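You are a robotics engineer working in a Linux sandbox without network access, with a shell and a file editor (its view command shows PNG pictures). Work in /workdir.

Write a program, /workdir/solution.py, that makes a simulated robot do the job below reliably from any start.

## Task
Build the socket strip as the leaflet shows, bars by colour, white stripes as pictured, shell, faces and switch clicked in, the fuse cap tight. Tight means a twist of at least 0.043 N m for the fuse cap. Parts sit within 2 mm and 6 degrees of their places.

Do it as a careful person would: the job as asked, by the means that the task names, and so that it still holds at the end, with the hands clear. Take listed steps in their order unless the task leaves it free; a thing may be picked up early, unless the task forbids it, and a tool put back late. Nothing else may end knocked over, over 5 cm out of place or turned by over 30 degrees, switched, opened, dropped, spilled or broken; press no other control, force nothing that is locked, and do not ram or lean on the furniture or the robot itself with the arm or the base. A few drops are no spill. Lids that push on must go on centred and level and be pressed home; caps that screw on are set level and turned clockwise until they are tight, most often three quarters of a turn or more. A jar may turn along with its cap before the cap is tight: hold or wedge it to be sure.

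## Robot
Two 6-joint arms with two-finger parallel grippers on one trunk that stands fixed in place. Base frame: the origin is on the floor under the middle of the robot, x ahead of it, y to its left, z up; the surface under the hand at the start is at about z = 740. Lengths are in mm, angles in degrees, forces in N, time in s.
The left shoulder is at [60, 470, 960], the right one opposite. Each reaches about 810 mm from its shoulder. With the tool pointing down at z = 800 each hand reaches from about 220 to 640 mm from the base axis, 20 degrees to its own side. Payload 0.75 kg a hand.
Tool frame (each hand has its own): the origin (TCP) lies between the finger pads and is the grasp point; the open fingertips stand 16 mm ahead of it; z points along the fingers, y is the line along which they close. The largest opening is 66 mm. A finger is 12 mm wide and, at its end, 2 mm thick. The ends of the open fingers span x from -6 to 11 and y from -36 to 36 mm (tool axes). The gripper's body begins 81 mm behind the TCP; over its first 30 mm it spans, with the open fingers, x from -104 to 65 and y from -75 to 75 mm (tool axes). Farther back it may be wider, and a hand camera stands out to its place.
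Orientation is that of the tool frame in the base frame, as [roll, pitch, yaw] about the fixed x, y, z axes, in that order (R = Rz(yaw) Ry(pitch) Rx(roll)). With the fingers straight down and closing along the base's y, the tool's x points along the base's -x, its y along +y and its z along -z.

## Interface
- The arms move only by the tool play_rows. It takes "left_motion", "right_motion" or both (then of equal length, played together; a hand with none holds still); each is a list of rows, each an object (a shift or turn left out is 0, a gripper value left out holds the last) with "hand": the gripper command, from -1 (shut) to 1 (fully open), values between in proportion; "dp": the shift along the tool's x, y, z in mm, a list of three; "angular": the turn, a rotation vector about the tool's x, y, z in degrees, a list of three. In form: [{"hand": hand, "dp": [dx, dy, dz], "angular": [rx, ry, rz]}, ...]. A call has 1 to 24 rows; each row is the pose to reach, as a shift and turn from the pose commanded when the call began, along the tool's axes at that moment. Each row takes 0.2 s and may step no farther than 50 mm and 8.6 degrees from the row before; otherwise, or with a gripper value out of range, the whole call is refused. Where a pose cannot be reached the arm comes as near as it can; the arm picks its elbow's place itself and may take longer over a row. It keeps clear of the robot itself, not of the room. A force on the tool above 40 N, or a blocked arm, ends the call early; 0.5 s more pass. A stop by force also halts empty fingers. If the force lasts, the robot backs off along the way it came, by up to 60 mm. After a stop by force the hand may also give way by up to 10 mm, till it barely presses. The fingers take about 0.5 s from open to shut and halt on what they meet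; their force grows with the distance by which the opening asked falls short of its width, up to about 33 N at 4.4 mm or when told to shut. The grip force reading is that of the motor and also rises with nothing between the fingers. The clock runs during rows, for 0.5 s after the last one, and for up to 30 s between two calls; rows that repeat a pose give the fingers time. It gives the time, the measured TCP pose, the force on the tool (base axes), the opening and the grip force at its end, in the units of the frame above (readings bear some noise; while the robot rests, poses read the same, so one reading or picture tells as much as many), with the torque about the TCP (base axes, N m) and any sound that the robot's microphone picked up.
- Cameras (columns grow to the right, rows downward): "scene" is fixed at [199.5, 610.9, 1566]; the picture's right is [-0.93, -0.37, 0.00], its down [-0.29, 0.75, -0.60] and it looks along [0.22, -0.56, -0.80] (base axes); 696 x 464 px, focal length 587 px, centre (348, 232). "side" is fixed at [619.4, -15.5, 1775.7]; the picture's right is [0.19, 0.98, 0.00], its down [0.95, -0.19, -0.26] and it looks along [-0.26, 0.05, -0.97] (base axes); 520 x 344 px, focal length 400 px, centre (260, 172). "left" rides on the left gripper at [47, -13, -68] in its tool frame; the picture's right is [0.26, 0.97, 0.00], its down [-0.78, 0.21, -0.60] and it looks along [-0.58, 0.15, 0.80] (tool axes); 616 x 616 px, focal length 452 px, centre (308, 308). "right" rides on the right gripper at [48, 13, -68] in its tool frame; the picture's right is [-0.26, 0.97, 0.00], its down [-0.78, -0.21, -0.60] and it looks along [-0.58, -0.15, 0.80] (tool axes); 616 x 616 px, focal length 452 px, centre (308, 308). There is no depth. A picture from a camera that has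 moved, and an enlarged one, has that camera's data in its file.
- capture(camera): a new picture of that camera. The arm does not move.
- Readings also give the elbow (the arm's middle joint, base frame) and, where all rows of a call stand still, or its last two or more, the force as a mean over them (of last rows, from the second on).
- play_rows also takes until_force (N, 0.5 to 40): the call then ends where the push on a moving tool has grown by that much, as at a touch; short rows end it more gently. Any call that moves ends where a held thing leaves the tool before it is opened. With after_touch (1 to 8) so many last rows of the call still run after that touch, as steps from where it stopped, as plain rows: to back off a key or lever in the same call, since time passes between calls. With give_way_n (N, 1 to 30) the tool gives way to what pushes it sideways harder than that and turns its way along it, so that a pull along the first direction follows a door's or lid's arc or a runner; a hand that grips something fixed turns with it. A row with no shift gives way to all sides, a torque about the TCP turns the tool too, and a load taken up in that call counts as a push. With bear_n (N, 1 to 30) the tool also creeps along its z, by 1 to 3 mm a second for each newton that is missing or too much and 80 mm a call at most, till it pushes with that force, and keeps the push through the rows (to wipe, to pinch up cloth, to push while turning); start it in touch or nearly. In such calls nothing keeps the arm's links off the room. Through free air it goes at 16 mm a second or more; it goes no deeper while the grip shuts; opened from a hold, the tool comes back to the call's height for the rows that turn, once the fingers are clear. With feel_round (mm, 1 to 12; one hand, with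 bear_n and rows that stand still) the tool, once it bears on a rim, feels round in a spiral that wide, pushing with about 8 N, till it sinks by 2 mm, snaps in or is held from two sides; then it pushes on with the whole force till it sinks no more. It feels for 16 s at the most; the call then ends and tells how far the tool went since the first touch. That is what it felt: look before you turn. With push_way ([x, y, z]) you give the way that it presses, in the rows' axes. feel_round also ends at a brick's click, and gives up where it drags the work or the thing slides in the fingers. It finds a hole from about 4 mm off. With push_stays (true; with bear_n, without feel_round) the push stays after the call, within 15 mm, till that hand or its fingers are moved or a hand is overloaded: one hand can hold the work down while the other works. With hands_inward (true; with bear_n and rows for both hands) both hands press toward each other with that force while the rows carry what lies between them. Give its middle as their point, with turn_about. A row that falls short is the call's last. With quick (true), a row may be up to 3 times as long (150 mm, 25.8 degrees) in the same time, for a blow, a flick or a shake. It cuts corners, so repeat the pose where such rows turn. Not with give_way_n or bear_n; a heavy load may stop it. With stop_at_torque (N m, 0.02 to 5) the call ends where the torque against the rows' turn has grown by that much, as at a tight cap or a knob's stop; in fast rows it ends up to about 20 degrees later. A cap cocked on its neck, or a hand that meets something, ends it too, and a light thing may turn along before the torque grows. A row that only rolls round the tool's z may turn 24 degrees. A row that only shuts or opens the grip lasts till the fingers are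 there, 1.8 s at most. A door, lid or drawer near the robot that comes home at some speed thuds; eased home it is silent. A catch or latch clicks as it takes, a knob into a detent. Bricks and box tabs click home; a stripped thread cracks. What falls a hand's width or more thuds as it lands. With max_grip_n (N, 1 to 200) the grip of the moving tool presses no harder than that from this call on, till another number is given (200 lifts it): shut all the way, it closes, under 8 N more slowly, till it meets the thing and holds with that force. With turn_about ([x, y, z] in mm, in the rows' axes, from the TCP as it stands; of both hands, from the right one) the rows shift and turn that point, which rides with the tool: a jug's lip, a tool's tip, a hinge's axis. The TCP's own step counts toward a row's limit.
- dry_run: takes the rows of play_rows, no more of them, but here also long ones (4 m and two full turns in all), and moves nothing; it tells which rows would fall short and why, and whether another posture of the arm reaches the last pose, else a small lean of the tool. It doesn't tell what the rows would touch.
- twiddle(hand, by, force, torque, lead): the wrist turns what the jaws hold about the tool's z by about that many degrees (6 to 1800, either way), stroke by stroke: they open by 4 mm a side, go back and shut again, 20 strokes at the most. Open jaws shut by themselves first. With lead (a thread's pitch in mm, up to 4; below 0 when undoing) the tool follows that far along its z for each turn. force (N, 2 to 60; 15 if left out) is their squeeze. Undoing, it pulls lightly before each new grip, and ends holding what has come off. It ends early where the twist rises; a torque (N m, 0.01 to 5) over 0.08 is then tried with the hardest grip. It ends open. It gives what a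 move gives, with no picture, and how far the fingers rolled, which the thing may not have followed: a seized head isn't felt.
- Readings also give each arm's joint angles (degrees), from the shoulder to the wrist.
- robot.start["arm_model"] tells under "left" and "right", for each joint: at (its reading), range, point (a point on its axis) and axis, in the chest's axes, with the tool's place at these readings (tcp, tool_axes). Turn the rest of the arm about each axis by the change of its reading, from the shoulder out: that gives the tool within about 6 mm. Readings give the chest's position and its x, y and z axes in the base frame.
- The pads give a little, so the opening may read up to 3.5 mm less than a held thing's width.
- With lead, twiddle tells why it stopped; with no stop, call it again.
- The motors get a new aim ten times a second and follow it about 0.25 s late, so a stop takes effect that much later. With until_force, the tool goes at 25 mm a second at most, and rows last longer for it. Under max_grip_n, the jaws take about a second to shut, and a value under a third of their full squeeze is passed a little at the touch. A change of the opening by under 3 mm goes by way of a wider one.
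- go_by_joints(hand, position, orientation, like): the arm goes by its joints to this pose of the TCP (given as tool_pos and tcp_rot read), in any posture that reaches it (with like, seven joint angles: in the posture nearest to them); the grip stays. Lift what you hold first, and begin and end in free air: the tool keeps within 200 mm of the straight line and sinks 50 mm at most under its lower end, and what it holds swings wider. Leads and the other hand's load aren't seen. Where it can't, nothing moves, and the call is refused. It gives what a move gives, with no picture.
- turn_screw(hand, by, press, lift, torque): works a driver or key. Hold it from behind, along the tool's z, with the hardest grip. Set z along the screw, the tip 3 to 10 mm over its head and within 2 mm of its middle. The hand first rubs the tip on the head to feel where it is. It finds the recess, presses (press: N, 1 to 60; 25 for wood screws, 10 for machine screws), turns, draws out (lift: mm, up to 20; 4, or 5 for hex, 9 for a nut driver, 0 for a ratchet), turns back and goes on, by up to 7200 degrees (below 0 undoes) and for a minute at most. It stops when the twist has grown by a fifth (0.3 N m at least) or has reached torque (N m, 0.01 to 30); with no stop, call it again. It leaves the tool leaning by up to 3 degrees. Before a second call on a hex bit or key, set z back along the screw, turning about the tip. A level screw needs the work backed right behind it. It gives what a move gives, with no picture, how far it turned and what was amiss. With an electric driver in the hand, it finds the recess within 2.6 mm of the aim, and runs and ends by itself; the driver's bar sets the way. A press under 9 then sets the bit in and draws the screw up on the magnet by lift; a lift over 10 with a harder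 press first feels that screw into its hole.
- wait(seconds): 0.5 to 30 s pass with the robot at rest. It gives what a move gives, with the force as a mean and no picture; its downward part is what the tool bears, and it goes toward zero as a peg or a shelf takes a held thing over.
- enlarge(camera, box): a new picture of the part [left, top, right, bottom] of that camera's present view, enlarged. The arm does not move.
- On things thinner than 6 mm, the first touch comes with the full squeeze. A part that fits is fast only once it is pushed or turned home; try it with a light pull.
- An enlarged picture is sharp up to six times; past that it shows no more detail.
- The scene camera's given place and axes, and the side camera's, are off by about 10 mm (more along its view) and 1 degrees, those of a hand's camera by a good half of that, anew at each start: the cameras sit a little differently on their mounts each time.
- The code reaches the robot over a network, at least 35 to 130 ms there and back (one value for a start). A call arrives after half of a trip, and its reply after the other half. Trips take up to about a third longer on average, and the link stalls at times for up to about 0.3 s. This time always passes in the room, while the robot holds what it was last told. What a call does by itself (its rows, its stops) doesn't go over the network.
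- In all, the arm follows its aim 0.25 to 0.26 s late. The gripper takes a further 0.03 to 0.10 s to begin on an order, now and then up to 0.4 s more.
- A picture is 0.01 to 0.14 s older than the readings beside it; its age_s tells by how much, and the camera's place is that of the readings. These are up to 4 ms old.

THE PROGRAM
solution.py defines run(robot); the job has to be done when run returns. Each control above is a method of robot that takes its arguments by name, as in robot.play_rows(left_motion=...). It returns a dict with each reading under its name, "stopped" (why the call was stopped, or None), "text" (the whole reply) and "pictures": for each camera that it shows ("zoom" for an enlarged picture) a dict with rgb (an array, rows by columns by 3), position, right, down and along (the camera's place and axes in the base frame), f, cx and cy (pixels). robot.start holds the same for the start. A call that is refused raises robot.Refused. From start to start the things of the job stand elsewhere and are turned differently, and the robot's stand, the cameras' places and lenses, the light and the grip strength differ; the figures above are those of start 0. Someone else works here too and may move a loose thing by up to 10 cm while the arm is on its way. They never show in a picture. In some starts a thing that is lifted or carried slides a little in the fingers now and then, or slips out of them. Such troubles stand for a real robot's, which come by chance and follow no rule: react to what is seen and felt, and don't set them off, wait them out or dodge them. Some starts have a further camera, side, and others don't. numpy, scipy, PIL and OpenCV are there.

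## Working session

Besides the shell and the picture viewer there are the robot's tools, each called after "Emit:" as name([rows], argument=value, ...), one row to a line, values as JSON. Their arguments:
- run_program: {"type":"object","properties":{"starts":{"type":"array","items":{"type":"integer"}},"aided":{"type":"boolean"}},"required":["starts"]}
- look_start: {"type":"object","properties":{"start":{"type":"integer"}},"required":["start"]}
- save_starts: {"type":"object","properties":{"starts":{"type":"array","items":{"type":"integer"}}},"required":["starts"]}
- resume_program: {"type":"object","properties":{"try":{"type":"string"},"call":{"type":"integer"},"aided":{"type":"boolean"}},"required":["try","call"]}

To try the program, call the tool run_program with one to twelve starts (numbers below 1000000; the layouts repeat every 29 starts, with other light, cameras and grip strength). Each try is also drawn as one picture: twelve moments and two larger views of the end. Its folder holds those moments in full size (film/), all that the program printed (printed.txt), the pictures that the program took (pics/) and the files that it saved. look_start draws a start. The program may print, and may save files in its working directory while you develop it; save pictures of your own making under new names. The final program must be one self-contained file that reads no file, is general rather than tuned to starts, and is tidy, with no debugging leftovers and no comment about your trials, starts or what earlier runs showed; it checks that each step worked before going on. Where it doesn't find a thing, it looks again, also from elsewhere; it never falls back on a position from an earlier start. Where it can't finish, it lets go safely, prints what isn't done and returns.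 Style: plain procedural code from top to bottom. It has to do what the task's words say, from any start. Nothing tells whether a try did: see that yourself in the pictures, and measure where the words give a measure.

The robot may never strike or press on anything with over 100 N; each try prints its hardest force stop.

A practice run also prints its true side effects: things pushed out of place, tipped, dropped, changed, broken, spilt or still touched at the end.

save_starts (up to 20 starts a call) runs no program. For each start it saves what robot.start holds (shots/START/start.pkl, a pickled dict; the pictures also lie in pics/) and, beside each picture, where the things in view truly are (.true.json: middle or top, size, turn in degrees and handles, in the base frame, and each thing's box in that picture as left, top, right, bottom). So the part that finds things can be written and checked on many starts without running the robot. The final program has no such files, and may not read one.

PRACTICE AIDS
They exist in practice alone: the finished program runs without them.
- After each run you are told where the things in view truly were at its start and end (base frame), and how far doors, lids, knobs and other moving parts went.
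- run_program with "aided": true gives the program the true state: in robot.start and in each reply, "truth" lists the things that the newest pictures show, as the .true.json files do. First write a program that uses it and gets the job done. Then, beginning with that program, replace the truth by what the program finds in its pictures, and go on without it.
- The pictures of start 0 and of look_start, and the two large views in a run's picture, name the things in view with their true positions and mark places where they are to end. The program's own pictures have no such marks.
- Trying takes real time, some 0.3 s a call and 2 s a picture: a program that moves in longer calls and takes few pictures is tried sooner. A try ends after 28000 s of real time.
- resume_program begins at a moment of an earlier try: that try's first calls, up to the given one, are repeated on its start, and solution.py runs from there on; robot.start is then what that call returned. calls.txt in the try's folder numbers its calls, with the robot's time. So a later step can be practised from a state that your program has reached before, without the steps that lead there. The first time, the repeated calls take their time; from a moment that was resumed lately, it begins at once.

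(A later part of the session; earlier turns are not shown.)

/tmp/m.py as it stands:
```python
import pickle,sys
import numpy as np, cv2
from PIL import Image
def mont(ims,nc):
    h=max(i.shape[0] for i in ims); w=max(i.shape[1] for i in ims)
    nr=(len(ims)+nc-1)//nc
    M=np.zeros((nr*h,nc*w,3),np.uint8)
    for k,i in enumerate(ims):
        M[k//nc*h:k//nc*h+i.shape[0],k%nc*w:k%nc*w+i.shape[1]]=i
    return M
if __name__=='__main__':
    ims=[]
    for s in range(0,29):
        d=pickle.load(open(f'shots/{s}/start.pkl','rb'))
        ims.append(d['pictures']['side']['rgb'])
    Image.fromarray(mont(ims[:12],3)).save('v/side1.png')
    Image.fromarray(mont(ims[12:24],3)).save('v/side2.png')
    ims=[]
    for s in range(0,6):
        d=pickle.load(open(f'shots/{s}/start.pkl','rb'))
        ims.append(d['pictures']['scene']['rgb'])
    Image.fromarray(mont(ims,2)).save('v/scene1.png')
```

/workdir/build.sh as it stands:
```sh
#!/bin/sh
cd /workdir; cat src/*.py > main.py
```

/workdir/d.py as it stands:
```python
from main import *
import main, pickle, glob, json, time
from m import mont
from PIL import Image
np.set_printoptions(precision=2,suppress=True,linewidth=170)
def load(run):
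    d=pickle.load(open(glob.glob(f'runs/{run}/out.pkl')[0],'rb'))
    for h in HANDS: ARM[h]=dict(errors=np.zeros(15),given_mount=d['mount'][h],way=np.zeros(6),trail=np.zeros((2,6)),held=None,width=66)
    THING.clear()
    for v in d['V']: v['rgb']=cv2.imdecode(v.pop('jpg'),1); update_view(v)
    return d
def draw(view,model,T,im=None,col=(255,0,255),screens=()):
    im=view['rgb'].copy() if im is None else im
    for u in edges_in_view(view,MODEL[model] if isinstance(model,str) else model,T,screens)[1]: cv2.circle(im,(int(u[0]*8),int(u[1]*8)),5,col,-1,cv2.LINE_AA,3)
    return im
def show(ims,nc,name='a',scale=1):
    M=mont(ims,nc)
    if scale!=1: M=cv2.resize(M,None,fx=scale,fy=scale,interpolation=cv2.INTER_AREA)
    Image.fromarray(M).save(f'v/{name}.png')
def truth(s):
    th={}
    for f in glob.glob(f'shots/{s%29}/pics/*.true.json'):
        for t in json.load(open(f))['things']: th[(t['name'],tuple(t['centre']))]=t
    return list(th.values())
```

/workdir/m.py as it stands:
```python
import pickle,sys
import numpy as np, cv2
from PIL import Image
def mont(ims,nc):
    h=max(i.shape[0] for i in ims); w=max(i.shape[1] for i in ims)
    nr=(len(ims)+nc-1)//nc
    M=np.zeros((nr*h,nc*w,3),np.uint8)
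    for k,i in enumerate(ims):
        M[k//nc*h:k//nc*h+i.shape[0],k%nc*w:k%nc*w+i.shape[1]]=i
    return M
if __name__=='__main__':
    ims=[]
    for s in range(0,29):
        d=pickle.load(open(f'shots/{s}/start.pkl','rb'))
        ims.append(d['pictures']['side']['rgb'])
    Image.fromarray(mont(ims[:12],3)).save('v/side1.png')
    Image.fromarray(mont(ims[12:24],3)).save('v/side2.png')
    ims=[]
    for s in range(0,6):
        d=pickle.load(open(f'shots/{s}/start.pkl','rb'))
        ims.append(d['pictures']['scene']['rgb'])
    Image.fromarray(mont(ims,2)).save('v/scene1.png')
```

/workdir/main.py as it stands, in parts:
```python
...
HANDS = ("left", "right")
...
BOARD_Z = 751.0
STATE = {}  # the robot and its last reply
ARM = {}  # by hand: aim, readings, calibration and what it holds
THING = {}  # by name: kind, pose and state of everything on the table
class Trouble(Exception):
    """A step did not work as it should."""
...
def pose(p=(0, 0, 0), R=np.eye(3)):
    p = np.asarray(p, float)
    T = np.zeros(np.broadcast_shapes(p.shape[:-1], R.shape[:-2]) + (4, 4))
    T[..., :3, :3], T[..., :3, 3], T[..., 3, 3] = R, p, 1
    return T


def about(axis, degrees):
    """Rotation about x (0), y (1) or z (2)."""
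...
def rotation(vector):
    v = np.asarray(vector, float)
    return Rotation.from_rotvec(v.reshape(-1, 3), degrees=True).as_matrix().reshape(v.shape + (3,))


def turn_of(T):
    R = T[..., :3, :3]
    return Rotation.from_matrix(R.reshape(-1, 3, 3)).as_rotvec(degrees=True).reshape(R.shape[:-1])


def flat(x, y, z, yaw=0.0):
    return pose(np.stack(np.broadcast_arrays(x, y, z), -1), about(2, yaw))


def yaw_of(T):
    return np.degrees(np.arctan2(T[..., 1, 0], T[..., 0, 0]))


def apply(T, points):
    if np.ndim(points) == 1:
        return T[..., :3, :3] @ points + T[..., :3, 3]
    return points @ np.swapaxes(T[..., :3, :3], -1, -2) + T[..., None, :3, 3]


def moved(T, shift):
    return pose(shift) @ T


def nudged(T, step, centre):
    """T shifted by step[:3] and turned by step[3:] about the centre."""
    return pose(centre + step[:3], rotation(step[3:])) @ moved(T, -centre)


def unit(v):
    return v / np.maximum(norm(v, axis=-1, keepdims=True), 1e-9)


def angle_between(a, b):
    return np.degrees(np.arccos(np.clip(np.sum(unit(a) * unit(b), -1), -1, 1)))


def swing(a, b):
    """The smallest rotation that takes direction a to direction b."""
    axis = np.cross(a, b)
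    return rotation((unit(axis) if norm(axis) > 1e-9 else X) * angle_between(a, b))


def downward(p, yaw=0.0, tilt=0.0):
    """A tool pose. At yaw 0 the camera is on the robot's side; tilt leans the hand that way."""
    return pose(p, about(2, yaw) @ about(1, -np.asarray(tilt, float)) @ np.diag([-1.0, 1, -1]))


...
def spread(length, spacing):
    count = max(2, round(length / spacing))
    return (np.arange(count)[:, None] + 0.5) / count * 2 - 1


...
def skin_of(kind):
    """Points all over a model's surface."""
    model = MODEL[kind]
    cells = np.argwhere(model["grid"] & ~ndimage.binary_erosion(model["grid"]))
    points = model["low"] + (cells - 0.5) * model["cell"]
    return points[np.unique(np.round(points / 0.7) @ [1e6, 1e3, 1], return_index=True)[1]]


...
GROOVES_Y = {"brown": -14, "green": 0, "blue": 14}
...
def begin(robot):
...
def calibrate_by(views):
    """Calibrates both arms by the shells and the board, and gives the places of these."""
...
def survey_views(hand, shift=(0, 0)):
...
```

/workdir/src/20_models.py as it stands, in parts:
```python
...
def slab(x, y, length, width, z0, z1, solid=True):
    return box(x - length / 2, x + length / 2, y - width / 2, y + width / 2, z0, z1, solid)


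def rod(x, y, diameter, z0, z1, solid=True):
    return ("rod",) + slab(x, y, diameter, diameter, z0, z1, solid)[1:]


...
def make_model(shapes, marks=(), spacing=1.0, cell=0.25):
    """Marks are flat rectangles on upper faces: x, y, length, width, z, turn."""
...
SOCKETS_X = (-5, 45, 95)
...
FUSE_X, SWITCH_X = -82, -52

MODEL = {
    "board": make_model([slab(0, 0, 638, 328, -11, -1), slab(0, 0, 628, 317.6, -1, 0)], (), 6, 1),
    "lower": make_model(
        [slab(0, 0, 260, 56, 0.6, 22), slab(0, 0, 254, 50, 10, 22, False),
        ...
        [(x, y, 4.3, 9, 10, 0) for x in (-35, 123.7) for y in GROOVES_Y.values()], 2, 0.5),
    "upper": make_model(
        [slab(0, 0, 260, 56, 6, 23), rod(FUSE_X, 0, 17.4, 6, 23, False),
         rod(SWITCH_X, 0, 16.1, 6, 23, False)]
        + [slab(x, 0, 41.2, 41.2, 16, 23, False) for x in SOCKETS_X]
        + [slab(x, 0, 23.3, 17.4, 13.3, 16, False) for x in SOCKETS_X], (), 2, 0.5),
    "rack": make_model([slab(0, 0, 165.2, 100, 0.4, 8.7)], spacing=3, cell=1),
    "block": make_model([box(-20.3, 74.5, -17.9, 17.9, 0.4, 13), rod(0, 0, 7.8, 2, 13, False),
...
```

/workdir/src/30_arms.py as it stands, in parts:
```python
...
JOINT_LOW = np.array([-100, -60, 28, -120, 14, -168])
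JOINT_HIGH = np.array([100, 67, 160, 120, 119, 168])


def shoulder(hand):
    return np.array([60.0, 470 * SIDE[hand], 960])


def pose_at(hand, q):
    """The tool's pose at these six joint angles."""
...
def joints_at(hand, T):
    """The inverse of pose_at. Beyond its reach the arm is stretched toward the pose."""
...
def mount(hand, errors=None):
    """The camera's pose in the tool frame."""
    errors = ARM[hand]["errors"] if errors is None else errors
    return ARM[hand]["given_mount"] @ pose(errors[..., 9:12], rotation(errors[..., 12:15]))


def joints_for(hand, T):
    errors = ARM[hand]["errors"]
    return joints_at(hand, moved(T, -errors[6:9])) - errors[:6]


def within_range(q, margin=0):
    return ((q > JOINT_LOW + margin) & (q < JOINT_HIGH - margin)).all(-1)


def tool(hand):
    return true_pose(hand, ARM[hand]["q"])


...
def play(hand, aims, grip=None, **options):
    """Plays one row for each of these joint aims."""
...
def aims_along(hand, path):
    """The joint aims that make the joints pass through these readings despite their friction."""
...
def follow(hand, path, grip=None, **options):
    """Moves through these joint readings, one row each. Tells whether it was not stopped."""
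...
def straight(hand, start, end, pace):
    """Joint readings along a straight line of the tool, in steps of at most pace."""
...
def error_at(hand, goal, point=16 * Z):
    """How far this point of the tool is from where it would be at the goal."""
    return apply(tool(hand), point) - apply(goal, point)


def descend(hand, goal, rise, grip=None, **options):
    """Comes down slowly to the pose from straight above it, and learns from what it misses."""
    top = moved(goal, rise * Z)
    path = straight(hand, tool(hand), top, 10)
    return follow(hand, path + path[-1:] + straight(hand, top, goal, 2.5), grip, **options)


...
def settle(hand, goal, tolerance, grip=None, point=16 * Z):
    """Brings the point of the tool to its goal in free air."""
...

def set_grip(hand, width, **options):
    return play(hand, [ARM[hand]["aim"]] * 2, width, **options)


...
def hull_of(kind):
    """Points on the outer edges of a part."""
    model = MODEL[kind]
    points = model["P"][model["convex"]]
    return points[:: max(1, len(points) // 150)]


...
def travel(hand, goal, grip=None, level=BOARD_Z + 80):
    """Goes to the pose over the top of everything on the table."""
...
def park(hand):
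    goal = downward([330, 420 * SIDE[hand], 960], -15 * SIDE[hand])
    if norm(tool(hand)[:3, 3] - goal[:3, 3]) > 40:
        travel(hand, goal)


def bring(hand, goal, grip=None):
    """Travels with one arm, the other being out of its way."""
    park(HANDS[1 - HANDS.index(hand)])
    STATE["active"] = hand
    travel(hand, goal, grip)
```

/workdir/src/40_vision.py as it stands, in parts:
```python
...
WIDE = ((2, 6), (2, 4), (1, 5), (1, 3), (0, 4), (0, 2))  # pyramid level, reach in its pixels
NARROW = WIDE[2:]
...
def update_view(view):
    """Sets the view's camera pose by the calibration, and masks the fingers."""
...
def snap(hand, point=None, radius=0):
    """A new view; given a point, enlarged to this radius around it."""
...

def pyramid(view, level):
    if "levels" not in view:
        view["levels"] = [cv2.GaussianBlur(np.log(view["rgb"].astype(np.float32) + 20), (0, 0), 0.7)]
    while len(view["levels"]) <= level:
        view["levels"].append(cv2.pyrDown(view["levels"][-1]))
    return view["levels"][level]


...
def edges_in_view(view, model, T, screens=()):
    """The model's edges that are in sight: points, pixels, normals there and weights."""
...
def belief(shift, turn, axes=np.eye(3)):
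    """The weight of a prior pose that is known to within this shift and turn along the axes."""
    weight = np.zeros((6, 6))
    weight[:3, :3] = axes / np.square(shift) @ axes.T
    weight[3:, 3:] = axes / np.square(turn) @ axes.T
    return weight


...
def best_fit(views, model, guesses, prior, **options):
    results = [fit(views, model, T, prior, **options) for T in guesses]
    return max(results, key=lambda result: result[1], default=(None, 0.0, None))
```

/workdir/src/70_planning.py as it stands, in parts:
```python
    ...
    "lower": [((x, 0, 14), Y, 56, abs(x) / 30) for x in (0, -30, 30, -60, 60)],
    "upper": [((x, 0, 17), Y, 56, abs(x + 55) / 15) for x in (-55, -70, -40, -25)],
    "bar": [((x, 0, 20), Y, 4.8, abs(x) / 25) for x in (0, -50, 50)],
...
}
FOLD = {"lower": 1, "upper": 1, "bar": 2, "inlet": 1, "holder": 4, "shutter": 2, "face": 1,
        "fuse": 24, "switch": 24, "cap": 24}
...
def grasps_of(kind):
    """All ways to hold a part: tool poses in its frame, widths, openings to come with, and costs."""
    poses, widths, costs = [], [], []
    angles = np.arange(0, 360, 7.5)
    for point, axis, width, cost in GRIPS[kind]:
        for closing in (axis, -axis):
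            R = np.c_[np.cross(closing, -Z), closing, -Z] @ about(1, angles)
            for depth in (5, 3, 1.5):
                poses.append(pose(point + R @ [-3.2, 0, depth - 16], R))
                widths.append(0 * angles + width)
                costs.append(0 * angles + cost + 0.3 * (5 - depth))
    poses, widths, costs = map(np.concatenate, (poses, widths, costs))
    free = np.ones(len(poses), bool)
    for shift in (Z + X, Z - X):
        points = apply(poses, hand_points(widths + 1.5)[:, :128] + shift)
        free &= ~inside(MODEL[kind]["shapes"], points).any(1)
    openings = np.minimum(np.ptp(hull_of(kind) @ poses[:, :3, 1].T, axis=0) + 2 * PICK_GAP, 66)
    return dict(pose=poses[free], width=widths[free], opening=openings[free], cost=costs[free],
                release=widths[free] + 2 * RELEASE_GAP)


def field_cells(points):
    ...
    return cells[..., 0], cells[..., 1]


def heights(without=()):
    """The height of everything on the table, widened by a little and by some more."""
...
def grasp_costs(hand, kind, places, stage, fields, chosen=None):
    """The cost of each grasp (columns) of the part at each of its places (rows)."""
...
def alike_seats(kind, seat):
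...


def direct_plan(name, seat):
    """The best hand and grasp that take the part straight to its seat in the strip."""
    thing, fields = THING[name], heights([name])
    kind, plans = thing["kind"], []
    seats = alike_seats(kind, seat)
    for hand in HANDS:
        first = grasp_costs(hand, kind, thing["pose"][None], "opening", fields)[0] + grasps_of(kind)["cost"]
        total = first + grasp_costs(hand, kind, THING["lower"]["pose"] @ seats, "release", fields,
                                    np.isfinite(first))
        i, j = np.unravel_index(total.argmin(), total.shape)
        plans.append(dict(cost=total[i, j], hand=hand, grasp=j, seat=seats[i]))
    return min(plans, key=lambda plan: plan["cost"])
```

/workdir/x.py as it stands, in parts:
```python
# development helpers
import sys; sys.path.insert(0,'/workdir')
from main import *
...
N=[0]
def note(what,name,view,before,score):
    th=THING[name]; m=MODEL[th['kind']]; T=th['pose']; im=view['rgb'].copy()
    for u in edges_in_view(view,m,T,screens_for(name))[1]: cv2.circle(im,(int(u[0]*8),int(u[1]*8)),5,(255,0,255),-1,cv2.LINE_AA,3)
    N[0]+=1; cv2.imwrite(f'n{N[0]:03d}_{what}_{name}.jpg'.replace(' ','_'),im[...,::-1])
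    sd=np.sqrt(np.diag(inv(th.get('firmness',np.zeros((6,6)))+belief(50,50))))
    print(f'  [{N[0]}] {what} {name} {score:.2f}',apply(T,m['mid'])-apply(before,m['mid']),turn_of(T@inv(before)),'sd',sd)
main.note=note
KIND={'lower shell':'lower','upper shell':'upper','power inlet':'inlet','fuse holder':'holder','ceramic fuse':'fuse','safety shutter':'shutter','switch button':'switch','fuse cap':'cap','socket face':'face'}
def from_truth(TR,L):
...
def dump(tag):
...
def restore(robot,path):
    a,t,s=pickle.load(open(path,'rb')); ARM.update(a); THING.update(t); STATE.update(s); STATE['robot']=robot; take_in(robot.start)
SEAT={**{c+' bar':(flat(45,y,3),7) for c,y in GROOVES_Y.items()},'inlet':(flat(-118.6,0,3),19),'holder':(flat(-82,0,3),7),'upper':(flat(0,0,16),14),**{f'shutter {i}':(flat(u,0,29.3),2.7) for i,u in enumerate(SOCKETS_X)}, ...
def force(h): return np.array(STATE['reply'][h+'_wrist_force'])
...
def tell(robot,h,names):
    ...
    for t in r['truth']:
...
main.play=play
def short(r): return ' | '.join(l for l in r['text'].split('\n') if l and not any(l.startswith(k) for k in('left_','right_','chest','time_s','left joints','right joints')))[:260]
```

```bash
cd /workdir; python - <<'E'
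p='src/20_models.py'; s=open(p).read()
s=s.replace('''    "upper": make_model(
        [slab(0, 0, 260, 56, 6, 23), rod(FUSE_X, 0, 17.4, 6, 23, False),
         rod(SWITCH_X, 0, 16.1, 6, 23, False)]
        + [slab(x, 0, 41.2, 41.2, 16, 23, False) for x in SOCKETS_X]
        + [slab(x, 0, 23.3, 17.4, 13.3, 16, False) for x in SOCKETS_X], (), 2, 0.5),
''','''    "upper": lidded(6, 23),
    "strip": lidded(0.6, 39),
''')
s=s.replace('''

MODEL = {''','''


def lidded(bottom, top):
    """The upper shell, alone or on the lower one."""
    return make_model(
        [slab(0, 0, 260, 56, bottom, top), rod(FUSE_X, 0, 17.4, top - 13, top, False),
         rod(SWITCH_X, 0, 16.1, top - 13, top, False)]
        + [slab(x, 0, 41.2, 41.2, top - 7, top, False) for x in SOCKETS_X]
        + [slab(x, 0, 23.3, 17.4, top - 9.7, top - 7, False) for x in SOCKETS_X], (), 2, 0.5)


MODEL = {''')
open(p,'w').write(s)
p='src/30_arms.py'; s=open(p).read()
s=s.replace('''def set_grip(hand, width''','''def relax(hand):
    """Aims the arm at where it stands, so that it presses on nothing."""
    follow(hand, [ARM[hand]["q"]] * 2)


def press(hand, point, newtons):
    """Presses straight down at this point of the tool. Tells whether something clicked."""
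    q = ARM[hand]["q"]
    lever = (apply(pose_at(hand, q + np.eye(6)), point) - apply(pose_at(hand, q), point))[:, 2]
    push = -newtons * np.degrees(lever) / 1000 * COMPLIANCE
    aims = np.linspace(ARM[hand]["aim"], aims_along(hand, [q + push])[0], 6)
    return "click" in play(hand, [*aims[1:], aims[-1]])["text"]


def set_grip(hand, width''')
s=s.replace('''JOINT_HIGH = np.array([100, 67, 160, 120, 119, 168])
''','''JOINT_HIGH = np.array([100, 67, 160, 120, 119, 168])
COMPLIANCE = np.array([0.6, 0.3, 0.26, 0.9, 0.9, 0.9])  # degrees per N m
''')
open(p,'w').write(s)
p='src/70_planning.py'; s=open(p).read()
s=s.replace('''    "upper": [((x''','''    "strip": [((x, 0, 19), Y, 56, abs(x) / 30) for x in (0, -20, 20)],
    "upper": [((x''').replace('FOLD = {"lower": 1,','FOLD = {"lower": 1, "strip": 1,')
open(p,'w').write(s)
E
cat > src/80_handling.py <<'E'
# ---------------------------------------------------------------------------- handling


def middle_of(name):
    return apply(THING[name]["pose"], MODEL[THING[name]["kind"]]["mid"])


def radius_of(name):
    model = MODEL[THING[name]["kind"]]
    return norm(model["high"] - model["low"]) / 2


def screens_for(name):
    """The things that may hide a part of this one."""
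    return [(thing["kind"], thing["pose"]) for other, thing in THING.items()
            if other != name and thing["pose"] is not None
            and norm(middle_of(other) - middle_of(name)) < radius_of(other) + radius_of(name) + 30]


def set_pose(name, T):
    """Sets a thing's pose. What is seated in the lower shell goes with it."""
    THING[name]["pose"] = T
    for thing in THING.values():
        if thing.get("seat") is not None:
            thing["pose"] = THING["lower"]["pose"] @ thing["seat"]


def refit(name, views, prior, stages=WIDE, least=0.25, guesses=()):
    """Fits a known thing anew, from where it is thought to be. Tells whether it was seen."""
    thing = THING[name]
    model, screens = MODEL[thing["kind"]], screens_for(name)
    T, score, firmness = best_fit(views, model, [thing["pose"], *guesses], prior, stages=stages,
                                  screens=screens, expected=thing["pose"])
    note(name, views[0], T, score, firmness)
    if score > least:
        set_pose(name, T)
    return score > least


def look_at_strip(hand):
    if not refit("lower", [snap(hand)], belief([3, 3, 0.3], [0.2, 0.2, 1.5]), least=0.4):
        raise Trouble("the strip is not where it was")


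def look_in_hand(hand):
    """Finds how the part sits between the fingers."""
    arm = ARM[hand]
    name, T = arm["held"], tool(hand)
    if abs(arm["width"] - arm["held_width"]) > 3:
        raise Trouble("the %s slipped from the fingers" % name)
    THING[name]["pose"] = T @ arm["grip"]
    view = snap(hand, middle_of(name), radius_of(name) + 8)
    if not refit(name, [view], belief([2, 0.3, 1.5], [0.5, 3, 0.7], T[:3, :3]), NARROW, 0.15):
        raise Trouble("the %s does not sit in the fingers as it should" % name)
    arm["grip"] = inv(T) @ THING[name]["pose"]


def rise(hand, height, grip=None):
    follow(hand, straight(hand, tool(hand), moved(tool(hand), height * Z), 5), grip)


def pick(name, hand, index):
    arm, thing = ARM[hand], THING[name]
    grasp, width, opening, release = (grasps_of(thing["kind"])[key][index]
                                      for key in ("pose", "width", "opening", "release"))
    bring(hand, moved(thing["pose"] @ grasp, 38 * Z), 66)
    view = snap(hand, middle_of(name), radius_of(name) + 15)
    if not refit(name, [view], belief([3, 3, 0.4], [1, 1, 4]), least=0.2):
        raise Trouble("the %s is not where it was" % name)
    goal = thing["pose"] @ grasp
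    depth = apply(thing["pose"], hull_of(thing["kind"]))[:, 2].max() - apply(goal, 16 * Z)[2]
    for _ in range(3):
        settle(hand, moved(goal, (depth + 5) * Z), 1.3, opening)
        follow(hand, straight(hand, tool(hand), goal, 2.5))
        say("   at grasp", error_at(hand, goal))
        if norm(error_at(hand, goal)) < 2.5:
            break
        rise(hand, depth + 5)
    else:
        raise Trouble("the fingers do not get round the %s" % name)
    set_grip(hand, 0)
    say("   closed", arm["width"], width, error_at(hand, goal))
    arm.update(held=name, grip=inv(tool(hand)) @ thing["pose"], held_width=width - 1, release=release)
    if abs(arm["width"] - arm["held_width"]) > 2.5:
        raise Trouble("the fingers did not close on the %s" % name)
    rise(hand, 30)


def let_go(hand):
    relax(hand)
    set_grip(hand, ARM[hand]["release"])
    ARM[hand]["held"] = None
    rise(hand, 35)
    set_grip(hand, 66)


def wiggle(hand, radius):
    """Leads the tool once round a small circle, with a slight twist."""
    aim = pose_at(hand, ARM[hand]["aim"])
    steps = [[*radius * about(2, a)[:, 0], 0, 0, 0.2 * radius * np.sin(np.radians(2 * a))]
             for a in 40 * radius + np.arange(0, 420, 60)]
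    play(hand, [joints_at(hand, nudged(aim, np.array(step), aim[:3, 3])) for step in steps + [[0] * 6]])


def peck(hand, goal, entry, point, tries):
    """Touches down lightly at the mouth of the seat, again and again, until the part sinks in."""
    settle(hand, moved(goal, (entry + 3) * Z), 1.0, point=point)
    shift = np.zeros(3)
    for k in range(tries):
        target = 0.3 * np.sqrt(k) * about(2, 137.5 * k)[:, 0]
        descend(hand, moved(goal, shift + target + (entry - 4.5) * Z), 10)
        error = error_at(hand, goal, point)
        say("   peck", error @ THING["lower"]["pose"][:3, :3], force(hand))
        if error[2] < max(entry - 2.5, 1.2):
            break
        shift -= 0.35 * (error - target) * [1, 1, 0]
    return shift + target, error[2] < max(entry - 2.5, 1.2)


def sink(hand, goal, point, depth=0.0):
    """Lowers the part step by step, wiggling where it catches. Tells whether it got that deep."""
    radii = [2.5, 3.5, 4.5, 5.5, 6.5]
    for _ in range(20):
        height = error_at(hand, goal, point)[2]
        follow(hand, straight(hand, tool(hand), moved(goal, max(height - 5, depth - 3.5) * Z), 2.5))
        say("   sink", error_at(hand, goal, point) @ THING["lower"]["pose"][:3, :3], force(hand))
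        if error_at(hand, goal, point)[2] < depth + 1.2:
            return True
        if error_at(hand, goal, point)[2] > height - 1.5:
            if not radii:
                break
            wiggle(hand, radii.pop(0))
    return False


def click_home(hand, point):
    for newtons in (12, 20, 28):
        clicked = press(hand, point, newtons)
        say("   press", newtons, clicked, tool(hand)[:3, 3], force(hand))
        if clicked:
            return True
    return False


def stand_off(hand, goal, entry):
    """A pose over the seat from which the strip shows best past the fingers and the part."""
    arm, strip = ARM[hand], THING["lower"]
    view = dict(snap_blank(hand))
    options = []
    for shift in [0 * X] + [65 * about(2, a)[:, 0] for a in range(0, 360, 45)]:
        T = moved(goal, shift + (entry + 45) * Z)
        if within_range(joints_for(hand, T), 2):
            view["camera"] = T @ mount(hand)
            held = [(THING[arm["held"]]["kind"], T @ arm["grip"])]
            normal = edges_in_view(view, MODEL[strip["kind"]], strip["pose"], held)[2]
            options.append((np.linalg.eigvalsh(normal.T @ normal)[0] - norm(shift) / 10, T))
    return max(options, key=lambda option: option[0])[1]
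E
python - <<'E'
p='/workdir/src/40_vision.py'; s=open(p).read()
s=s.replace('''def pyramid(view, level):''','''def snap_blank(hand):
    """A view without a picture, to tell what the camera would see."""
    lens = ARM[hand]["lens"]
    view = dict(hand=hand, rgb=np.zeros((lens["size"],) * 2), f=lens["f"], width=ARM[hand]["width"],
                centre=np.array([lens["cx"], lens["cy"]]), q=ARM[hand]["q"])
    update_view(view)
    return view


def pyramid(view, level):''')
open(p,'w').write(s)
p='/workdir/x.py'; s=open(p).read()
a=s.index('def note('); b=s.index('main.note=note')
s=s[:a]+'''def note(name,view,T,score,firmness):
    th=THING[name]; m=MODEL[th['kind']]; before=th['pose']; im=view['rgb'].copy()
    for u in edges_in_view(view,m,T,screens_for(name))[1]: cv2.circle(im,(int(u[0]*8),int(u[1]*8)),5,(255,0,255),-1,cv2.LINE_AA,3)
    N[0]+=1; cv2.imwrite(f'n{N[0]:03d}_{name}.jpg'.replace(' ','_'),im[...,::-1])
    sd=np.sqrt(np.diag(inv(firmness+belief(50,50))))
    print(f'  [{N[0]}] {sys._getframe(2).f_code.co_name} {name} {score:.2f}',apply(T,m['mid'])-apply(before,m['mid']),turn_of(T@inv(before)),'sd',sd[:3])
main.say=print
'''+s[b:]
s+="main.force=force\n"
s=s.replace("'left joints','right joints')","'left joints','right joints','stops so far')").replace("flat(0,0,16),14)","flat(0,0,16),21.7)")
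open(p,'w').write(s)
E
./build.sh
cat > solution.py <<'E'
import sys; sys.path.insert(0,'/workdir')
from x import *
def put_in(name):
    seat,entry=SEAT[name]; plan=direct_plan(name,seat); h=plan['hand']; arm=ARM[h]; kind=THING[name]['kind']
    print(name,h,'cost',round(plan['cost'],1))
    pick(name,h,plan['grasp'])
    aim=lambda: THING['lower']['pose']@plan['seat']@inv(arm['grip'])
    travel(h,stand_off(h,aim(),entry)); look_in_hand(h); look_at_strip(h)
    goal=aim(); point=apply(arm['grip'],np.array([-82,0,10.]) if kind=='upper' else np.zeros(3))
    follow(h,straight(h,tool(h),moved(goal,(entry+30)*Z),15))
    shift,inn=peck(h,goal,entry,point,20 if kind=='upper' else 8)
    if kind=='upper': assert inn
    print('  sunk',sink(h,moved(goal,shift),point))
    if kind in('upper','face','switch'): tell(robot_,h,['shell']); click_home(h,16*Z)
    let_go(h); THING[name]['seat']=plan['seat']
    if kind=='upper':
        for n in list(SEAT)[:6]:
            if n!='holder': del THING[n]
        THING['lower']['kind']='strip'
    look_at_strip(h)
def run(robot):
    global robot_; robot_=robot
    restore(robot,'/workdir/runs/015_start9/state_survey.pkl')
    for name in list(SEAT)[:6]:
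        put_in(name); dump(name.split()[0])
    tell(robot,'left',['bar','shell','inlet','holder'])
E
```

```text
(no output)
```

Emit:
resume_program(try="015_start9", call=26, aided=true)

```text
start 9: the program crashed; ended at 99 s after 28 calls; force stops 0; side effects: none; picture: runs/020_start9/film.png
truly, at the start (base frame, mm): lower shell middle [459.0, 70.0, 762.0], turned -90.0 degrees; brown contact bar middle [309.0, 287.0, 764.0], turned -90.0 degrees; green contact bar middle [344.0, 287.0, 764.0], turned -90.0 degrees; blue contact bar middle [379.0, 287.0, 764.0], turned -90.0 degrees; power inlet middle [535.0, 182.0, 763.0], turned 34.0 degrees; fuse holder middle [301.0, 149.0, 773.0], turned -42.0 degrees; ceramic fuse middle [307.0, -100.0, 769.0], turned -90.0 degrees; safety shutter middle [276.0, -362.0, 749.0], turned 129.0 degrees; safety shutter middle [280.0, 54.0, 757.0], turned 167.0 degrees; safety shutter middle [258.0, -181.0, 752.0], turned -11.0 degrees; upper shell middle [364.0, 70.0, 762.0], turned -90.0 degrees; switch button middle [631.0, -39.0, 752.0], turned -86.0 degrees; fuse cap middle [284.0, -262.0, 747.0], turned -156.0 degrees; socket face middle [449.0, -110.0, 758.0], turned -90.0 degrees; socket face middle [477.0, -192.0, 758.0], turned -34.0 degrees; socket face middle [557.0, -170.0, 758.0], turned 104.0 degrees
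truly, at the end (base frame, mm): lower shell middle [459.0, 70.0, 762.0], turned -90.0 degrees; brown contact bar middle [445.0, 25.0, 765.0], turned -90.0 degrees; green contact bar middle [343.0, 287.0, 764.0], turned -90.0 degrees; blue contact bar middle [379.0, 287.0, 764.0], turned -90.0 degrees; power inlet middle [535.0, 182.0, 763.0], turned 34.0 degrees; fuse holder middle [301.0, 149.0, 773.0], turned -42.0 degrees; ceramic fuse middle [307.0, -100.0, 769.0], turned -90.0 degrees; safety shutter middle [276.0, -362.0, 749.0], turned 129.0 degrees; safety shutter middle [280.0, 54.0, 757.0], turned 167.0 degrees; safety shutter middle [258.0, -181.0, 752.0], turned -10.0 degrees; upper shell middle [364.0, 70.0, 762.0], turned -90.0 degrees; switch button middle [631.0, -39.0, 752.0], turned -86.0 degrees; fuse cap middle [284.0, -262.0, 747.0], turned -156.0 degrees; socket face middle [449.0, -110.0, 758.0], turned -90.0 degrees; socket face middle [477.0, -192.0, 758.0], turned -34.0 degrees; socket face middle [557.0, -170.0, 758.0], turned 104.0 degrees
brown bar left cost 1.1
  [1] pick brown bar 0.48 [-0.7  0.   0. ] [-0.2 -0.2 -0.1] sd [0.1 0.1 0.5]
   at grasp [ 0.3  0.8 -0.2]
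   closed 4.0 4.8 [ 0.4  0.7 -0.5]
  [2] look_in_hand brown bar 0.62 [ 0.2 -0.9 -0. ] [0.2 0.1 0. ] sd [0.1 0.1 0.5]
  [3] look_at_strip lower 0.71 [ 0.  -0.6 -0.1] [-0.   0.1 -0. ] sd [0.1 0.2 0.2]
   peck [ 0.2 -0.5  2.1] [ 0.2 -0.5  0.5]
   sink [ 0.7 -0.1  0.7] [-5.6  5.5  3.3]
  sunk True
  [4] look_at_strip lower 0.60 [-0.1 -0.5  0.3] [-0.1  0.1 -0.1] sd [0.  0.2 0.2]
dump brown t 84.8
green bar left cost 2.2
  [5] pick green bar 0.47 [-0.5 -0.5 -0. ] [-0.1  0.1 -0.1] sd [0.1 0.1 0.4]
   at grasp [ 0.5  0.4 -0.1]
   closed 4.1 4.8 [ 0.3 -0.  -0.3]
      * stopped in row 7 (left hand): the held thing left the tool; the commanded pose is now the measured one
Traceback (most recent call last):
  File "solution.py", line 25, in run
    put_in(name); dump(name.split()[0])
    ~~~~~~^^^^^^
  File "solution.py", line 8, in put_in
    travel(h,stand_off(h,aim(),entry)); look_in_hand(h); look_at_strip(h)
                                        ~~~~~~~~~~~~^^^
  File "/workdir/main.py", line 1165, in look_in_hand
    raise Trouble("the %s slipped from the fingers" % name)
main.Trouble: the green bar slipped from the fingers
```

```bash
cd /workdir; head -n -25 runs/020_start9/printed.txt | cut -c1-200
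```

```text
brown bar left cost 1.1
  [1] pick brown bar 0.48 [-0.7  0.   0. ] [-0.2 -0.2 -0.1] sd [0.1 0.1 0.5]
   at grasp [ 0.3  0.8 -0.2]
   closed 4.0 4.8 [ 0.4  0.7 -0.5]
  [2] look_in_hand brown bar 0.62 [ 0.2 -0.9 -0. ] [0.2 0.1 0. ] sd [0.1 0.1 0.5]
```

```bash
cd /workdir; tail -12 runs/020_start9/calls.txt; ls runs/020_start9/film runs/020_start9/pics | tail -32 | tr '\n' ' '; python - <<'E'
import cv2,glob
from m import mont
f=sorted(glob.glob('runs/020_start9/pics/*.png'))[-1:]+glob.glob('runs/020_start9/n005*')+glob.glob('runs/020_start9/n002*')
cv2.imwrite('v/a.png',mont([cv2.resize(cv2.imread(a),(500,500)) for a in f],3))
E
```

```text
43 79.9 s play_rows
44 81.1 s play_rows
45 83.4 s play_rows
46 84.8 s play_rows
47 84.9 s capture
48 88.4 s play_rows
49 88.5 s enlarge
50 90.6 s play_rows
51 92.4 s play_rows
52 93.6 s play_rows
53 95.9 s play_rows
54 98.9 s play_rows
runs/020_start9/film: 00_47s.png 01_54s.png 02_60s.png 03_67s.png 04_72s.png 05_78s.png 06_78s.png 07_83s.png 08_88s.png 09_94s.png 10_99s.png 11_99s.png  runs/020_start9/pics: 040_zoom.json 040_zoom.png 047_zoom.json 047_zoom.png 048_left.json 048_left.png 061_left.json 061_left.png 064_zoom.json 064_zoom.png 
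```

View /workdir/runs/020_start9/film.png

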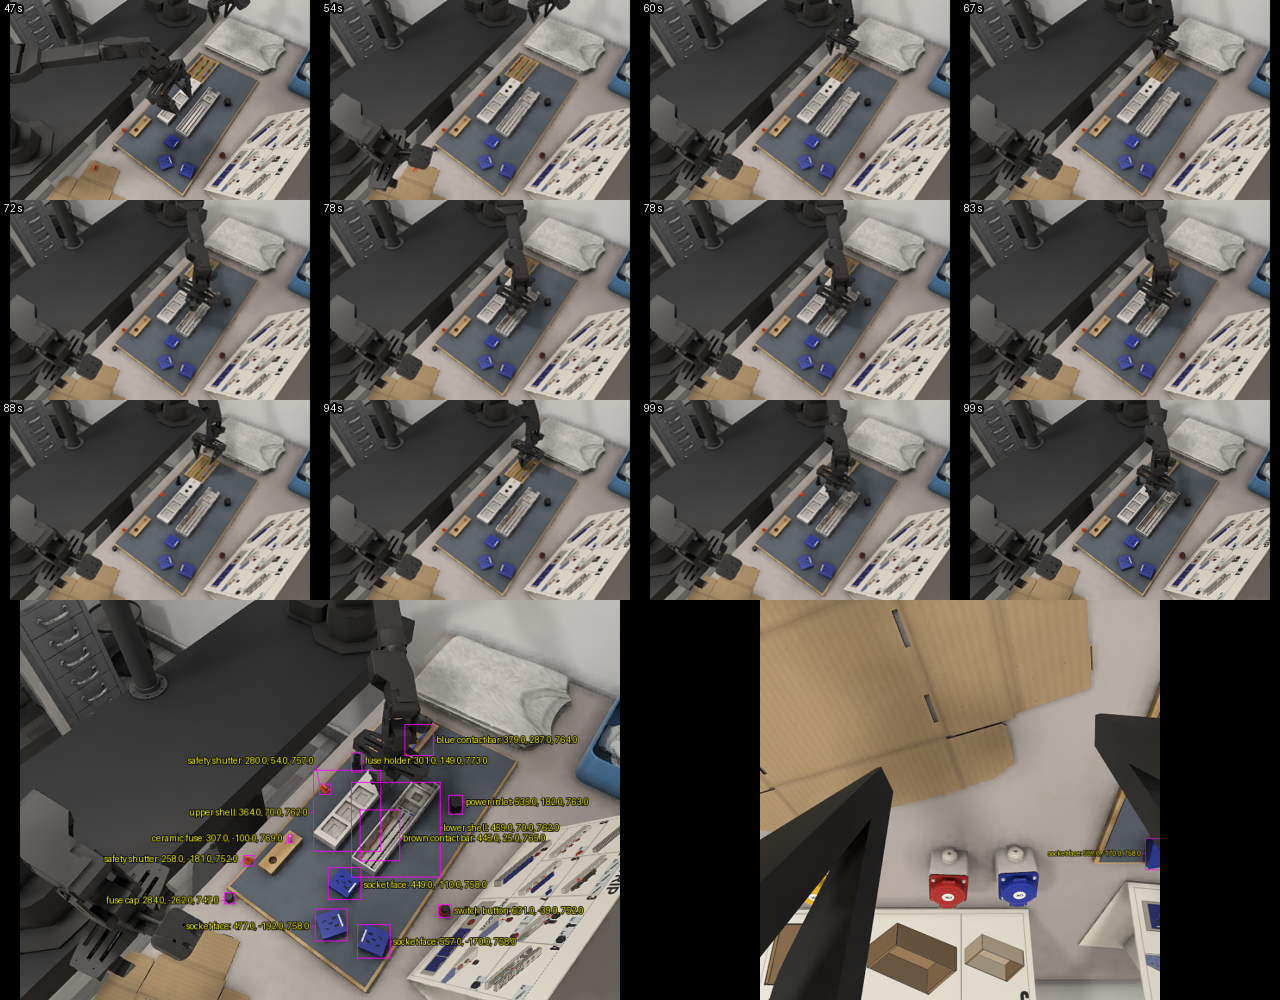

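```bash
cd /workdir; python - <<'E'
p='src/70_planning.py'; s=open(p).read()
s=s.replace("poses.append(pose(point + R @ [-3.2, 0, depth - 16], R))","poses.append(pose(point + R @ [-0.5 if kind == \"cap\" else -3.2, 0, depth - 16], R))")
a=s.index('def direct_plan(')
s=s[:a]+'''def best_of(total, hand, places):
    i, j = np.unravel_index(total.argmin(), total.shape)
    return dict(cost=total[i, j], hand=hand, grasp=j, place=places[i])


def cheapest(plans):
    return min(plans, key=lambda plan: plan["cost"])


def pick_costs(hand, name, fields):
    thing = THING[name]
    cost = grasp_costs(hand, thing["kind"], thing["pose"][None], "opening", fields)[0]
    return cost + grasps_of(thing["kind"])["cost"] + 1.5 * thing.get("failed", {}).get(hand, 0)


def seat_costs(hand, kind, seats, fields):
    """The cap needs an upright tool, since the wrist has to turn it."""
    upright = grasps_of(kind)["pose"][:, 2, 2] < -0.999 if kind == "cap" else None
    return grasp_costs(hand, kind, THING["lower"]["pose"] @ seats, "release", fields, upright)


def direct_plan(name, seat):
    """The best hand and grasp that take the part straight to its seat in the strip."""
    kind, fields = THING[name]["kind"], heights([name])
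    seats = alike_seats(kind, seat)
    return cheapest(best_of(pick_costs(hand, name, fields) + seat_costs(hand, kind, seats, fields), hand, seats)
                    for hand in HANDS)


def free_room(fields):
    """For each cell, how far the bare board reaches round it."""
    return cv2.distanceTransform(np.uint8(fields[0] == BOARD_Z), cv2.DIST_L2, 5)


def stretch(hand, points):
    """How far the points lie beyond the easy reach of an upright tool."""
    return np.maximum(norm(points[..., :2] - shoulder(hand)[:2], axis=-1) - 560, 0) / 50


def free_spots(fields, radius):
    """Bare places on the board, for either hand and for both."""
    cells = np.mgrid[250:600:10, -350:350:10].reshape(2, -1).T
    room = free_room(fields)[field_cells(cells)] - radius
    left, right = (stretch(hand, cells) for hand in HANDS)
    crowding = np.where(room > 10, np.maximum(40 - room, 0) / 12, np.inf)
    spots = []
    for cost in (left + right, 3 * left + right, left + 3 * right) * 3:
        if np.isfinite(crowding).any():
            spots.append(cells[(cost + crowding).argmin()])
            crowding[norm(cells - spots[-1], axis=1) < 45] = np.inf
    if not spots:
        raise Trouble("the board has no free place")
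    return np.array(spots)


def resting(kind, down, spots):
    """The part on the board at these spots, turned every way, with this side of it downward."""
    R = about(2, np.arange(0, 360, 15)) @ swing(down, -Z)
    low = (hull_of(kind) @ R[0, 2]).min()
    p = np.c_[spots, np.full(len(spots), BOARD_Z - low)][:, None] - R @ MODEL[kind]["mid"] * [1, 1, 0]
    return pose(p, R).reshape(-1, 4, 4)


def tipping_angle(kind):
    skin = skin_of(kind)
    return np.degrees(np.arctan2(np.ptp(skin[skin[:, 2] < 1, :2], axis=0).min() / 2, skin[:, 2].mean()))


def stage_plan(name, seat):
    """A place to set the part down, the right way up or nearer to it, so that it can go in."""
    kind, fields = THING[name]["kind"], heights([name])
    spots, seats = free_spots(fields, radius_of(name)), alike_seats(kind, seat)
    last = {hand: seat_costs(hand, kind, seats, fields).min(0) + grasps_of(kind)["cost"] for hand in HANDS}
    first = {hand: pick_costs(hand, name, fields) for hand in HANDS}

    def onward(down):
        return np.min([(grasp_costs(hand, kind, resting(kind, down, spots), "opening", fields, few(last[hand]))
                        + last[hand]).min(1) for hand in HANDS], 0)

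    down = -THING[name]["pose"][2, :3]
    tilt, side = angle_between(down, -Z), unit(down * [1, 1, 0] + 1e-6 * X)
    options, upright = [], onward(-Z)
    for share in (0, 0.3, 0.6):
        lean = share * tipping_angle(kind)
        if lean <= tilt and kind != "fuse":
            options.append((rotation(lean * np.cross(side, Z)) @ -Z, upright + 6 * share))
    if tilt > 50:
        options.append((down, onward(down) + 2))
        options += [(rotation(lean * np.cross(about(2, turn) @ side, Z)) @ -Z, np.full(len(upright), lean / 4))
                    for lean in (90, 105) for turn in (0, 90, 180, 270) if lean < tilt - 25]
    plans = [dict(cost=np.inf)]
    for lowest, later in options:
        places = resting(kind, lowest, spots)
        for hand in HANDS:
            total = grasp_costs(hand, kind, places, "release", fields, few(first[hand]))
            plans.append(best_of(total + first[hand] + later[:, None], hand, places))
    return cheapest(plans)


def few(costs, count=150):
    """The cheapest ones."""
    return np.isfinite(costs) & (costs <= np.sort(costs)[:count][-1])


def strip_plan(steps):
    """A place for the strip from which these steps are easier; its cost is the change in effort."""
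    fields = heights(["lower"] + [name for name, thing in THING.items() if thing.get("seat") is not None])
    strip = THING["lower"]
    x, y, yaw = np.mgrid[270:540:10, -200:260:15, -180:180:15].reshape(3, -1)
    places = np.r_[strip["pose"][None], flat(x, y, BOARD_Z, yaw + yaw_of(strip["pose"]))]
    room = free_room(fields)[field_cells(apply(places, spread(204, 15) * 102 * X))].min(1) - 28
    effort = np.where(room > 14, np.maximum(28 - room, 0) / 7, np.inf) + np.r_[0, abs(yaw) / 60]
    effort[0] = 0
    for name, (seat, _) in steps.items():
        far = {hand: stretch(hand, (places @ seat)[:, :3, 3]) ** 2 for hand in HANDS}
        if name == "cap":
            far = {hand: 20 * far[hand] for hand in HANDS}
        effort += np.min([far[hand] + min(stretch(hand, middle_of(name)) ** 2 / 3, 3) for hand in HANDS], 0)
    best = np.argsort(effort)[:300]
    plans = []
    for hand in HANDS:
        first = pick_costs(hand, "lower", fields)
        total = grasp_costs(hand, strip["kind"], places[best], "release", fields, few(first))
        plans.append(best_of((total + first) / 2 + (effort[best] - effort[0])[:, None], hand, places[best]))
    return cheapest(plans)


'''
open(p,'w').write(s)
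p='src/80_handling.py'; s=open(p).read()
s=s.replace('''    follow(hand, straight(hand, tool(hand), moved(tool(hand), height * Z), 5), grip)
''','''    return follow(hand, straight(hand, tool(hand), moved(tool(hand), height * Z), 5), grip)
''').replace('''    rise(hand, 30)


def let_go''','''    if not rise(hand, 30):
        raise Trouble("the %s slipped from the fingers" % name)


def let_go''')
s+='''

def set_down(hand, place):
    arm = ARM[hand]
    name = arm["held"]
    travel(hand, moved(place @ inv(arm["grip"]), 35 * Z))
    look_in_hand(hand)
    goal = place @ inv(arm["grip"])
    settle(hand, moved(goal, 5 * Z), 2)
    follow(hand, straight(hand, tool(hand), moved(goal, -1.5 * Z), 2.5))
    set_pose(name, place)
    let_go(hand)


def carry(name, plan):
    """Moves a thing to another place on the board, and looks how it has come to lie."""
    say("carry", name, plan["hand"], round(plan["cost"], 1), plan["place"][:3, 3], yaw_of(plan["place"]).round(), "tilt", angle_between(plan["place"][2, :3], Z).round())
    pick(name, plan["hand"], plan["grasp"])
    set_down(plan["hand"], plan["place"])
    if name == "lower":
        look_at_strip(plan["hand"])
    elif plan["place"][2, 2] < 0.999:
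        find_again(name)


def insert(hand, seat, entry):
    """Puts the held part into its seat and lets go."""
    arm = ARM[hand]
    name = arm["held"]
    kind = THING[name]["kind"]
    for _ in range(3):
        travel(hand, stand_off(hand, THING["lower"]["pose"] @ seat @ inv(arm["grip"]), entry))
        look_in_hand(hand)
        look_at_strip(hand)
        goal = THING["lower"]["pose"] @ seat @ inv(arm["grip"])
        point = apply(arm["grip"], np.array([FUSE_X, 0, 10]) * (kind == "upper"))
        follow(hand, straight(hand, tool(hand), moved(goal, (entry + 30) * Z), 15))
        shift, entered = peck(hand, goal, entry, point, 20 if kind in ("upper", "fuse") else 8)
        if (entered or kind not in ("upper", "fuse")) and sink(hand, moved(goal, shift), point):
            break
        rise(hand, entry + 15)
    else:
        raise Trouble("the %s does not go in" % name)
    if kind in ("upper", "face", "switch"):
        click_home(hand, 16 * Z)
    let_go(hand)
    THING[name]["seat"] = seat
    if kind == "upper":
        THING["lower"]["kind"] = "strip"
        for other in [other for other in THING if THING[other].get("seat") is not None and other != "holder"]:
            del THING[other]
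    look_at_strip(hand)
'''
open(p,'w').write(s)
open('src/90_job.py','w').write('''

# ---------------------------------------------------------------------------- the job

# For each part its seat in the lower shell, and how far above that it meets the seat's mouth.
INNER_STEPS = {
    **{colour + " bar": (flat(45, y, 3), 7) for colour, y in GROOVES_Y.items()},
    "inlet": (flat(-118.6, 0, 3), 19),
    "holder": (flat(FUSE_X, 0, 3), 7),
    "upper": (flat(0, 0, 16), 21.7),
}
OUTER_STEPS = {
    **{"shutter %d" % i: (flat(x, 0, 29.3), 2.7) for i, x in enumerate(SOCKETS_X)},
    **{"face %d" % i: (flat(x, 0, 32), 7) for i, x in enumerate(SOCKETS_X)},
    "fuse": (flat(FUSE_X, 0, 24), 24),
    "switch": (flat(SWITCH_X, 0, 27), 12),
    "cap": (flat(FUSE_X, 0, 44), 4),
}


def put_in(name, seat, entry):
    """Takes a part to its seat, by way of other places if it cannot go there at once."""
    for _ in range(8):
        try:
            plan = direct_plan(name, seat)
            say(name, "direct", plan["hand"], round(plan["cost"], 1), "t", STATE["reply"]["time_s"])
            if plan["cost"] > 6:
                staging = stage_plan(name, seat)
                if staging["cost"] + 2 < plan["cost"]:
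                    carry(name, staging)
                    continue
            if np.isinf(plan["cost"]):
                break
            pick(name, plan["hand"], plan["grasp"])
            return insert(plan["hand"], plan["place"], entry)
        except Trouble as trouble:
            print("Trying again:", trouble)
            recover(name)
    raise Trouble("the %s could not be put in" % name)


def place_strip(steps):
    plan = strip_plan(steps)
    say("strip plan", plan["cost"])
    if plan["cost"] < -3:
        carry("lower", plan)
''')
p='x.py'; s=open(p).read()
s+='''
def find_again(name):
    r=STATE['robot'].capture(camera='scene'); th=THING[name]
    c=[t for t in r['truth'] if (name.split()[0] in t['name'] if th['kind']=='bar' else KIND.get(t['name'])==th['kind'])]
    t=min(c,key=lambda t:norm(apply(STATE['W'],np.array(t['centre']))-middle_of(name))); print('   truth',t)
    assert t['tilt']<5
    set_pose(name,STATE['W']@flat(*t['centre'][:2],t['foot_top_z'][0],t['yaw']))
def recover(name):
    h=STATE['active']; assert ARM[h]['width']<2 or not ARM[h]['held']
    ARM[h]['held']=None; rise(h,40,66); park(h); find_again(name)
main.find_again=find_again; main.recover=recover
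'''
open(p,'w').write(s)
E
./build.sh
cat > solution.py <<'E'
import sys; sys.path.insert(0,'/workdir')
from x import *
def run(robot):
    begin(robot); L=calibrate_by(survey_views('left')+survey_views('right')); from_truth(robot.start['truth'],L); dump('survey')
    place_strip(INNER_STEPS)
    for name,step in INNER_STEPS.items(): put_in(name,*step)
    dump('upper')
    place_strip(OUTER_STEPS); dump('moved')
    for name,step in list(OUTER_STEPS.items())[:6]: put_in(name,*step)
    dump('faces')
E
cat > a.py <<'E'
from x import *
import d,time
for s in (0,9,8,10,20,5):
    dd=pickle.load(open('runs/015_start9/state_survey.pkl','rb')); ARM.update(dd[0]); THING.clear()
    TR=d.truth(s); tl=[t for t in TR if t['name']=='lower shell'][0]; fu=[t for t in TR if 'fuse'in t['name'] and 'cer' in t['name']][0]
    L={'lower':flat(*tl['centre'][:2],751,tl['yaw']),'board':flat(fu['centre'][0]+122,fu['centre'][1]+170,751,-90)}
    from_truth(TR,L); t=time.time()
    for st in (INNER_STEPS,OUTER_STEPS):
        st={k:v for k,v in st.items() if k in THING}
        p=strip_plan(st); print(s,THING['lower']['pose'][:2,3],'->',round(p['cost'],1),p['hand'],p['place'][:2,3],yaw_of(p['place']).round(),round(time.time()-t,1))
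        if p['cost']<-3: set_pose('lower',p['place'])
        out=[]
        for n,(seat,e) in st.items():
            t=time.time(); p=direct_plan(n,seat); o=f"{n} {p['hand'][0]} {p['cost']:.1f}"
            if p['cost']>6: q=stage_plan(n,seat); o+=f" (stage {q['cost']:.1f} {time.time()-t:.0f}s)"
            out.append(o); THING[n]['seat']=seat; set_pose('lower',THING['lower']['pose'])
        print('   ',', '.join(out))
        if 'upper' in st:
            THING['lower']['kind']='strip'
            for n in st:
                if n!='holder': del THING[n]
E
export OPENBLAS_NUM_THREADS=1; time python a.py
```

```text
0 [509.  70.] -> -6.8 left [510. 190.] -90.0 1.5
    brown bar l 0.6, green bar l 0.7, blue bar l 0.7, inlet l 0.1, holder l 0.0, upper l 0.0
0 [510. 190.] -> -9.2 left [410.  40.] -75.0 1.3
    shutter 0 r 1.0, shutter 1 r 0.1, shutter 2 r 0.0, face 0 r 1.6, face 1 l inf (stage inf 0s), face 2 l inf (stage 2.0 0s), fuse l 2.5, switch r 2.9, cap l inf (stage 0.1 2s)
9 [459.  70.] -> -1.8 left [460. 145.] -90.0 1.1
    brown bar l 0.9, green bar l 1.4, blue bar l 1.6, inlet l 0.3, holder l 0.0, upper l 0.0
9 [459.  70.] -> -10.7 left [380. -95.] -90.0 1.2
    shutter 0 r 0.0, shutter 1 r 0.0, shutter 2 r 4.4, face 0 r 0.6, face 1 r 0.6, face 2 r 0.7, fuse r 0.8, switch r 5.6, cap r 0.0
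8 [496. -35.] -> -4.5 left [530. 145.] 70.0 1.0
    brown bar l 0.9, green bar l 1.5, blue bar l 1.5, inlet l 2.6, holder r 3.1, upper l 0.9
8 [530. 145.] -> -30.2 left [430. -35.] 130.0 0.4
    shutter 0 r 0.0, shutter 1 l inf (stage inf 1s), shutter 2 r 0.7, face 0 r 0.6, face 1 r 1.4, face 2 r 1.6, fuse r 0.8, switch r 0.2, cap r 0.2
10 [582.  54.] -> -29.3 left [510. 145.] -95.0 0.8
    brown bar l 0.6, green bar l 1.0, blue bar l 1.8, inlet l 0.5, holder l 0.0, upper l 0.0
10 [510. 145.] -> -21.3 left [430. -80.] -50.0 0.6
    shutter 0 r 0.0, shutter 1 r 0.0, shutter 2 l inf (stage inf 0s), face 0 r 1.4, face 1 r 1.6, face 2 l inf (stage inf 0s), fuse r 0.8, switch r 0.2, cap r 0.1
20 [509. -30.] -> -2.5 right [480. -35.] -90.0 1.0Traceback (most recent call last):
  File "/workdir/a.py", line 15, in <module>
    if p['cost']>6: q=stage_plan(n,seat); o+=f" (stage {q['cost']:.1f} {time.time()-t:.0f}s)"
                      ~~~~~~~~~~^^^^^^^^
  File "/workdir/main.py", line 1173, in stage_plan
    spots, seats = free_spots(fields, radius_of(name)), alike_seats(kind, seat)
                   ~~~~~~~~~~^^^^^^^^^^^^^^^^^^^^^^^^^
  File "/workdir/main.py", line 1153, in free_spots
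    raise Trouble("the board has no free place")
main.Trouble: the board has no free place

real	0m28.680s
user	0m25.576s
sys	0m1.441s
```

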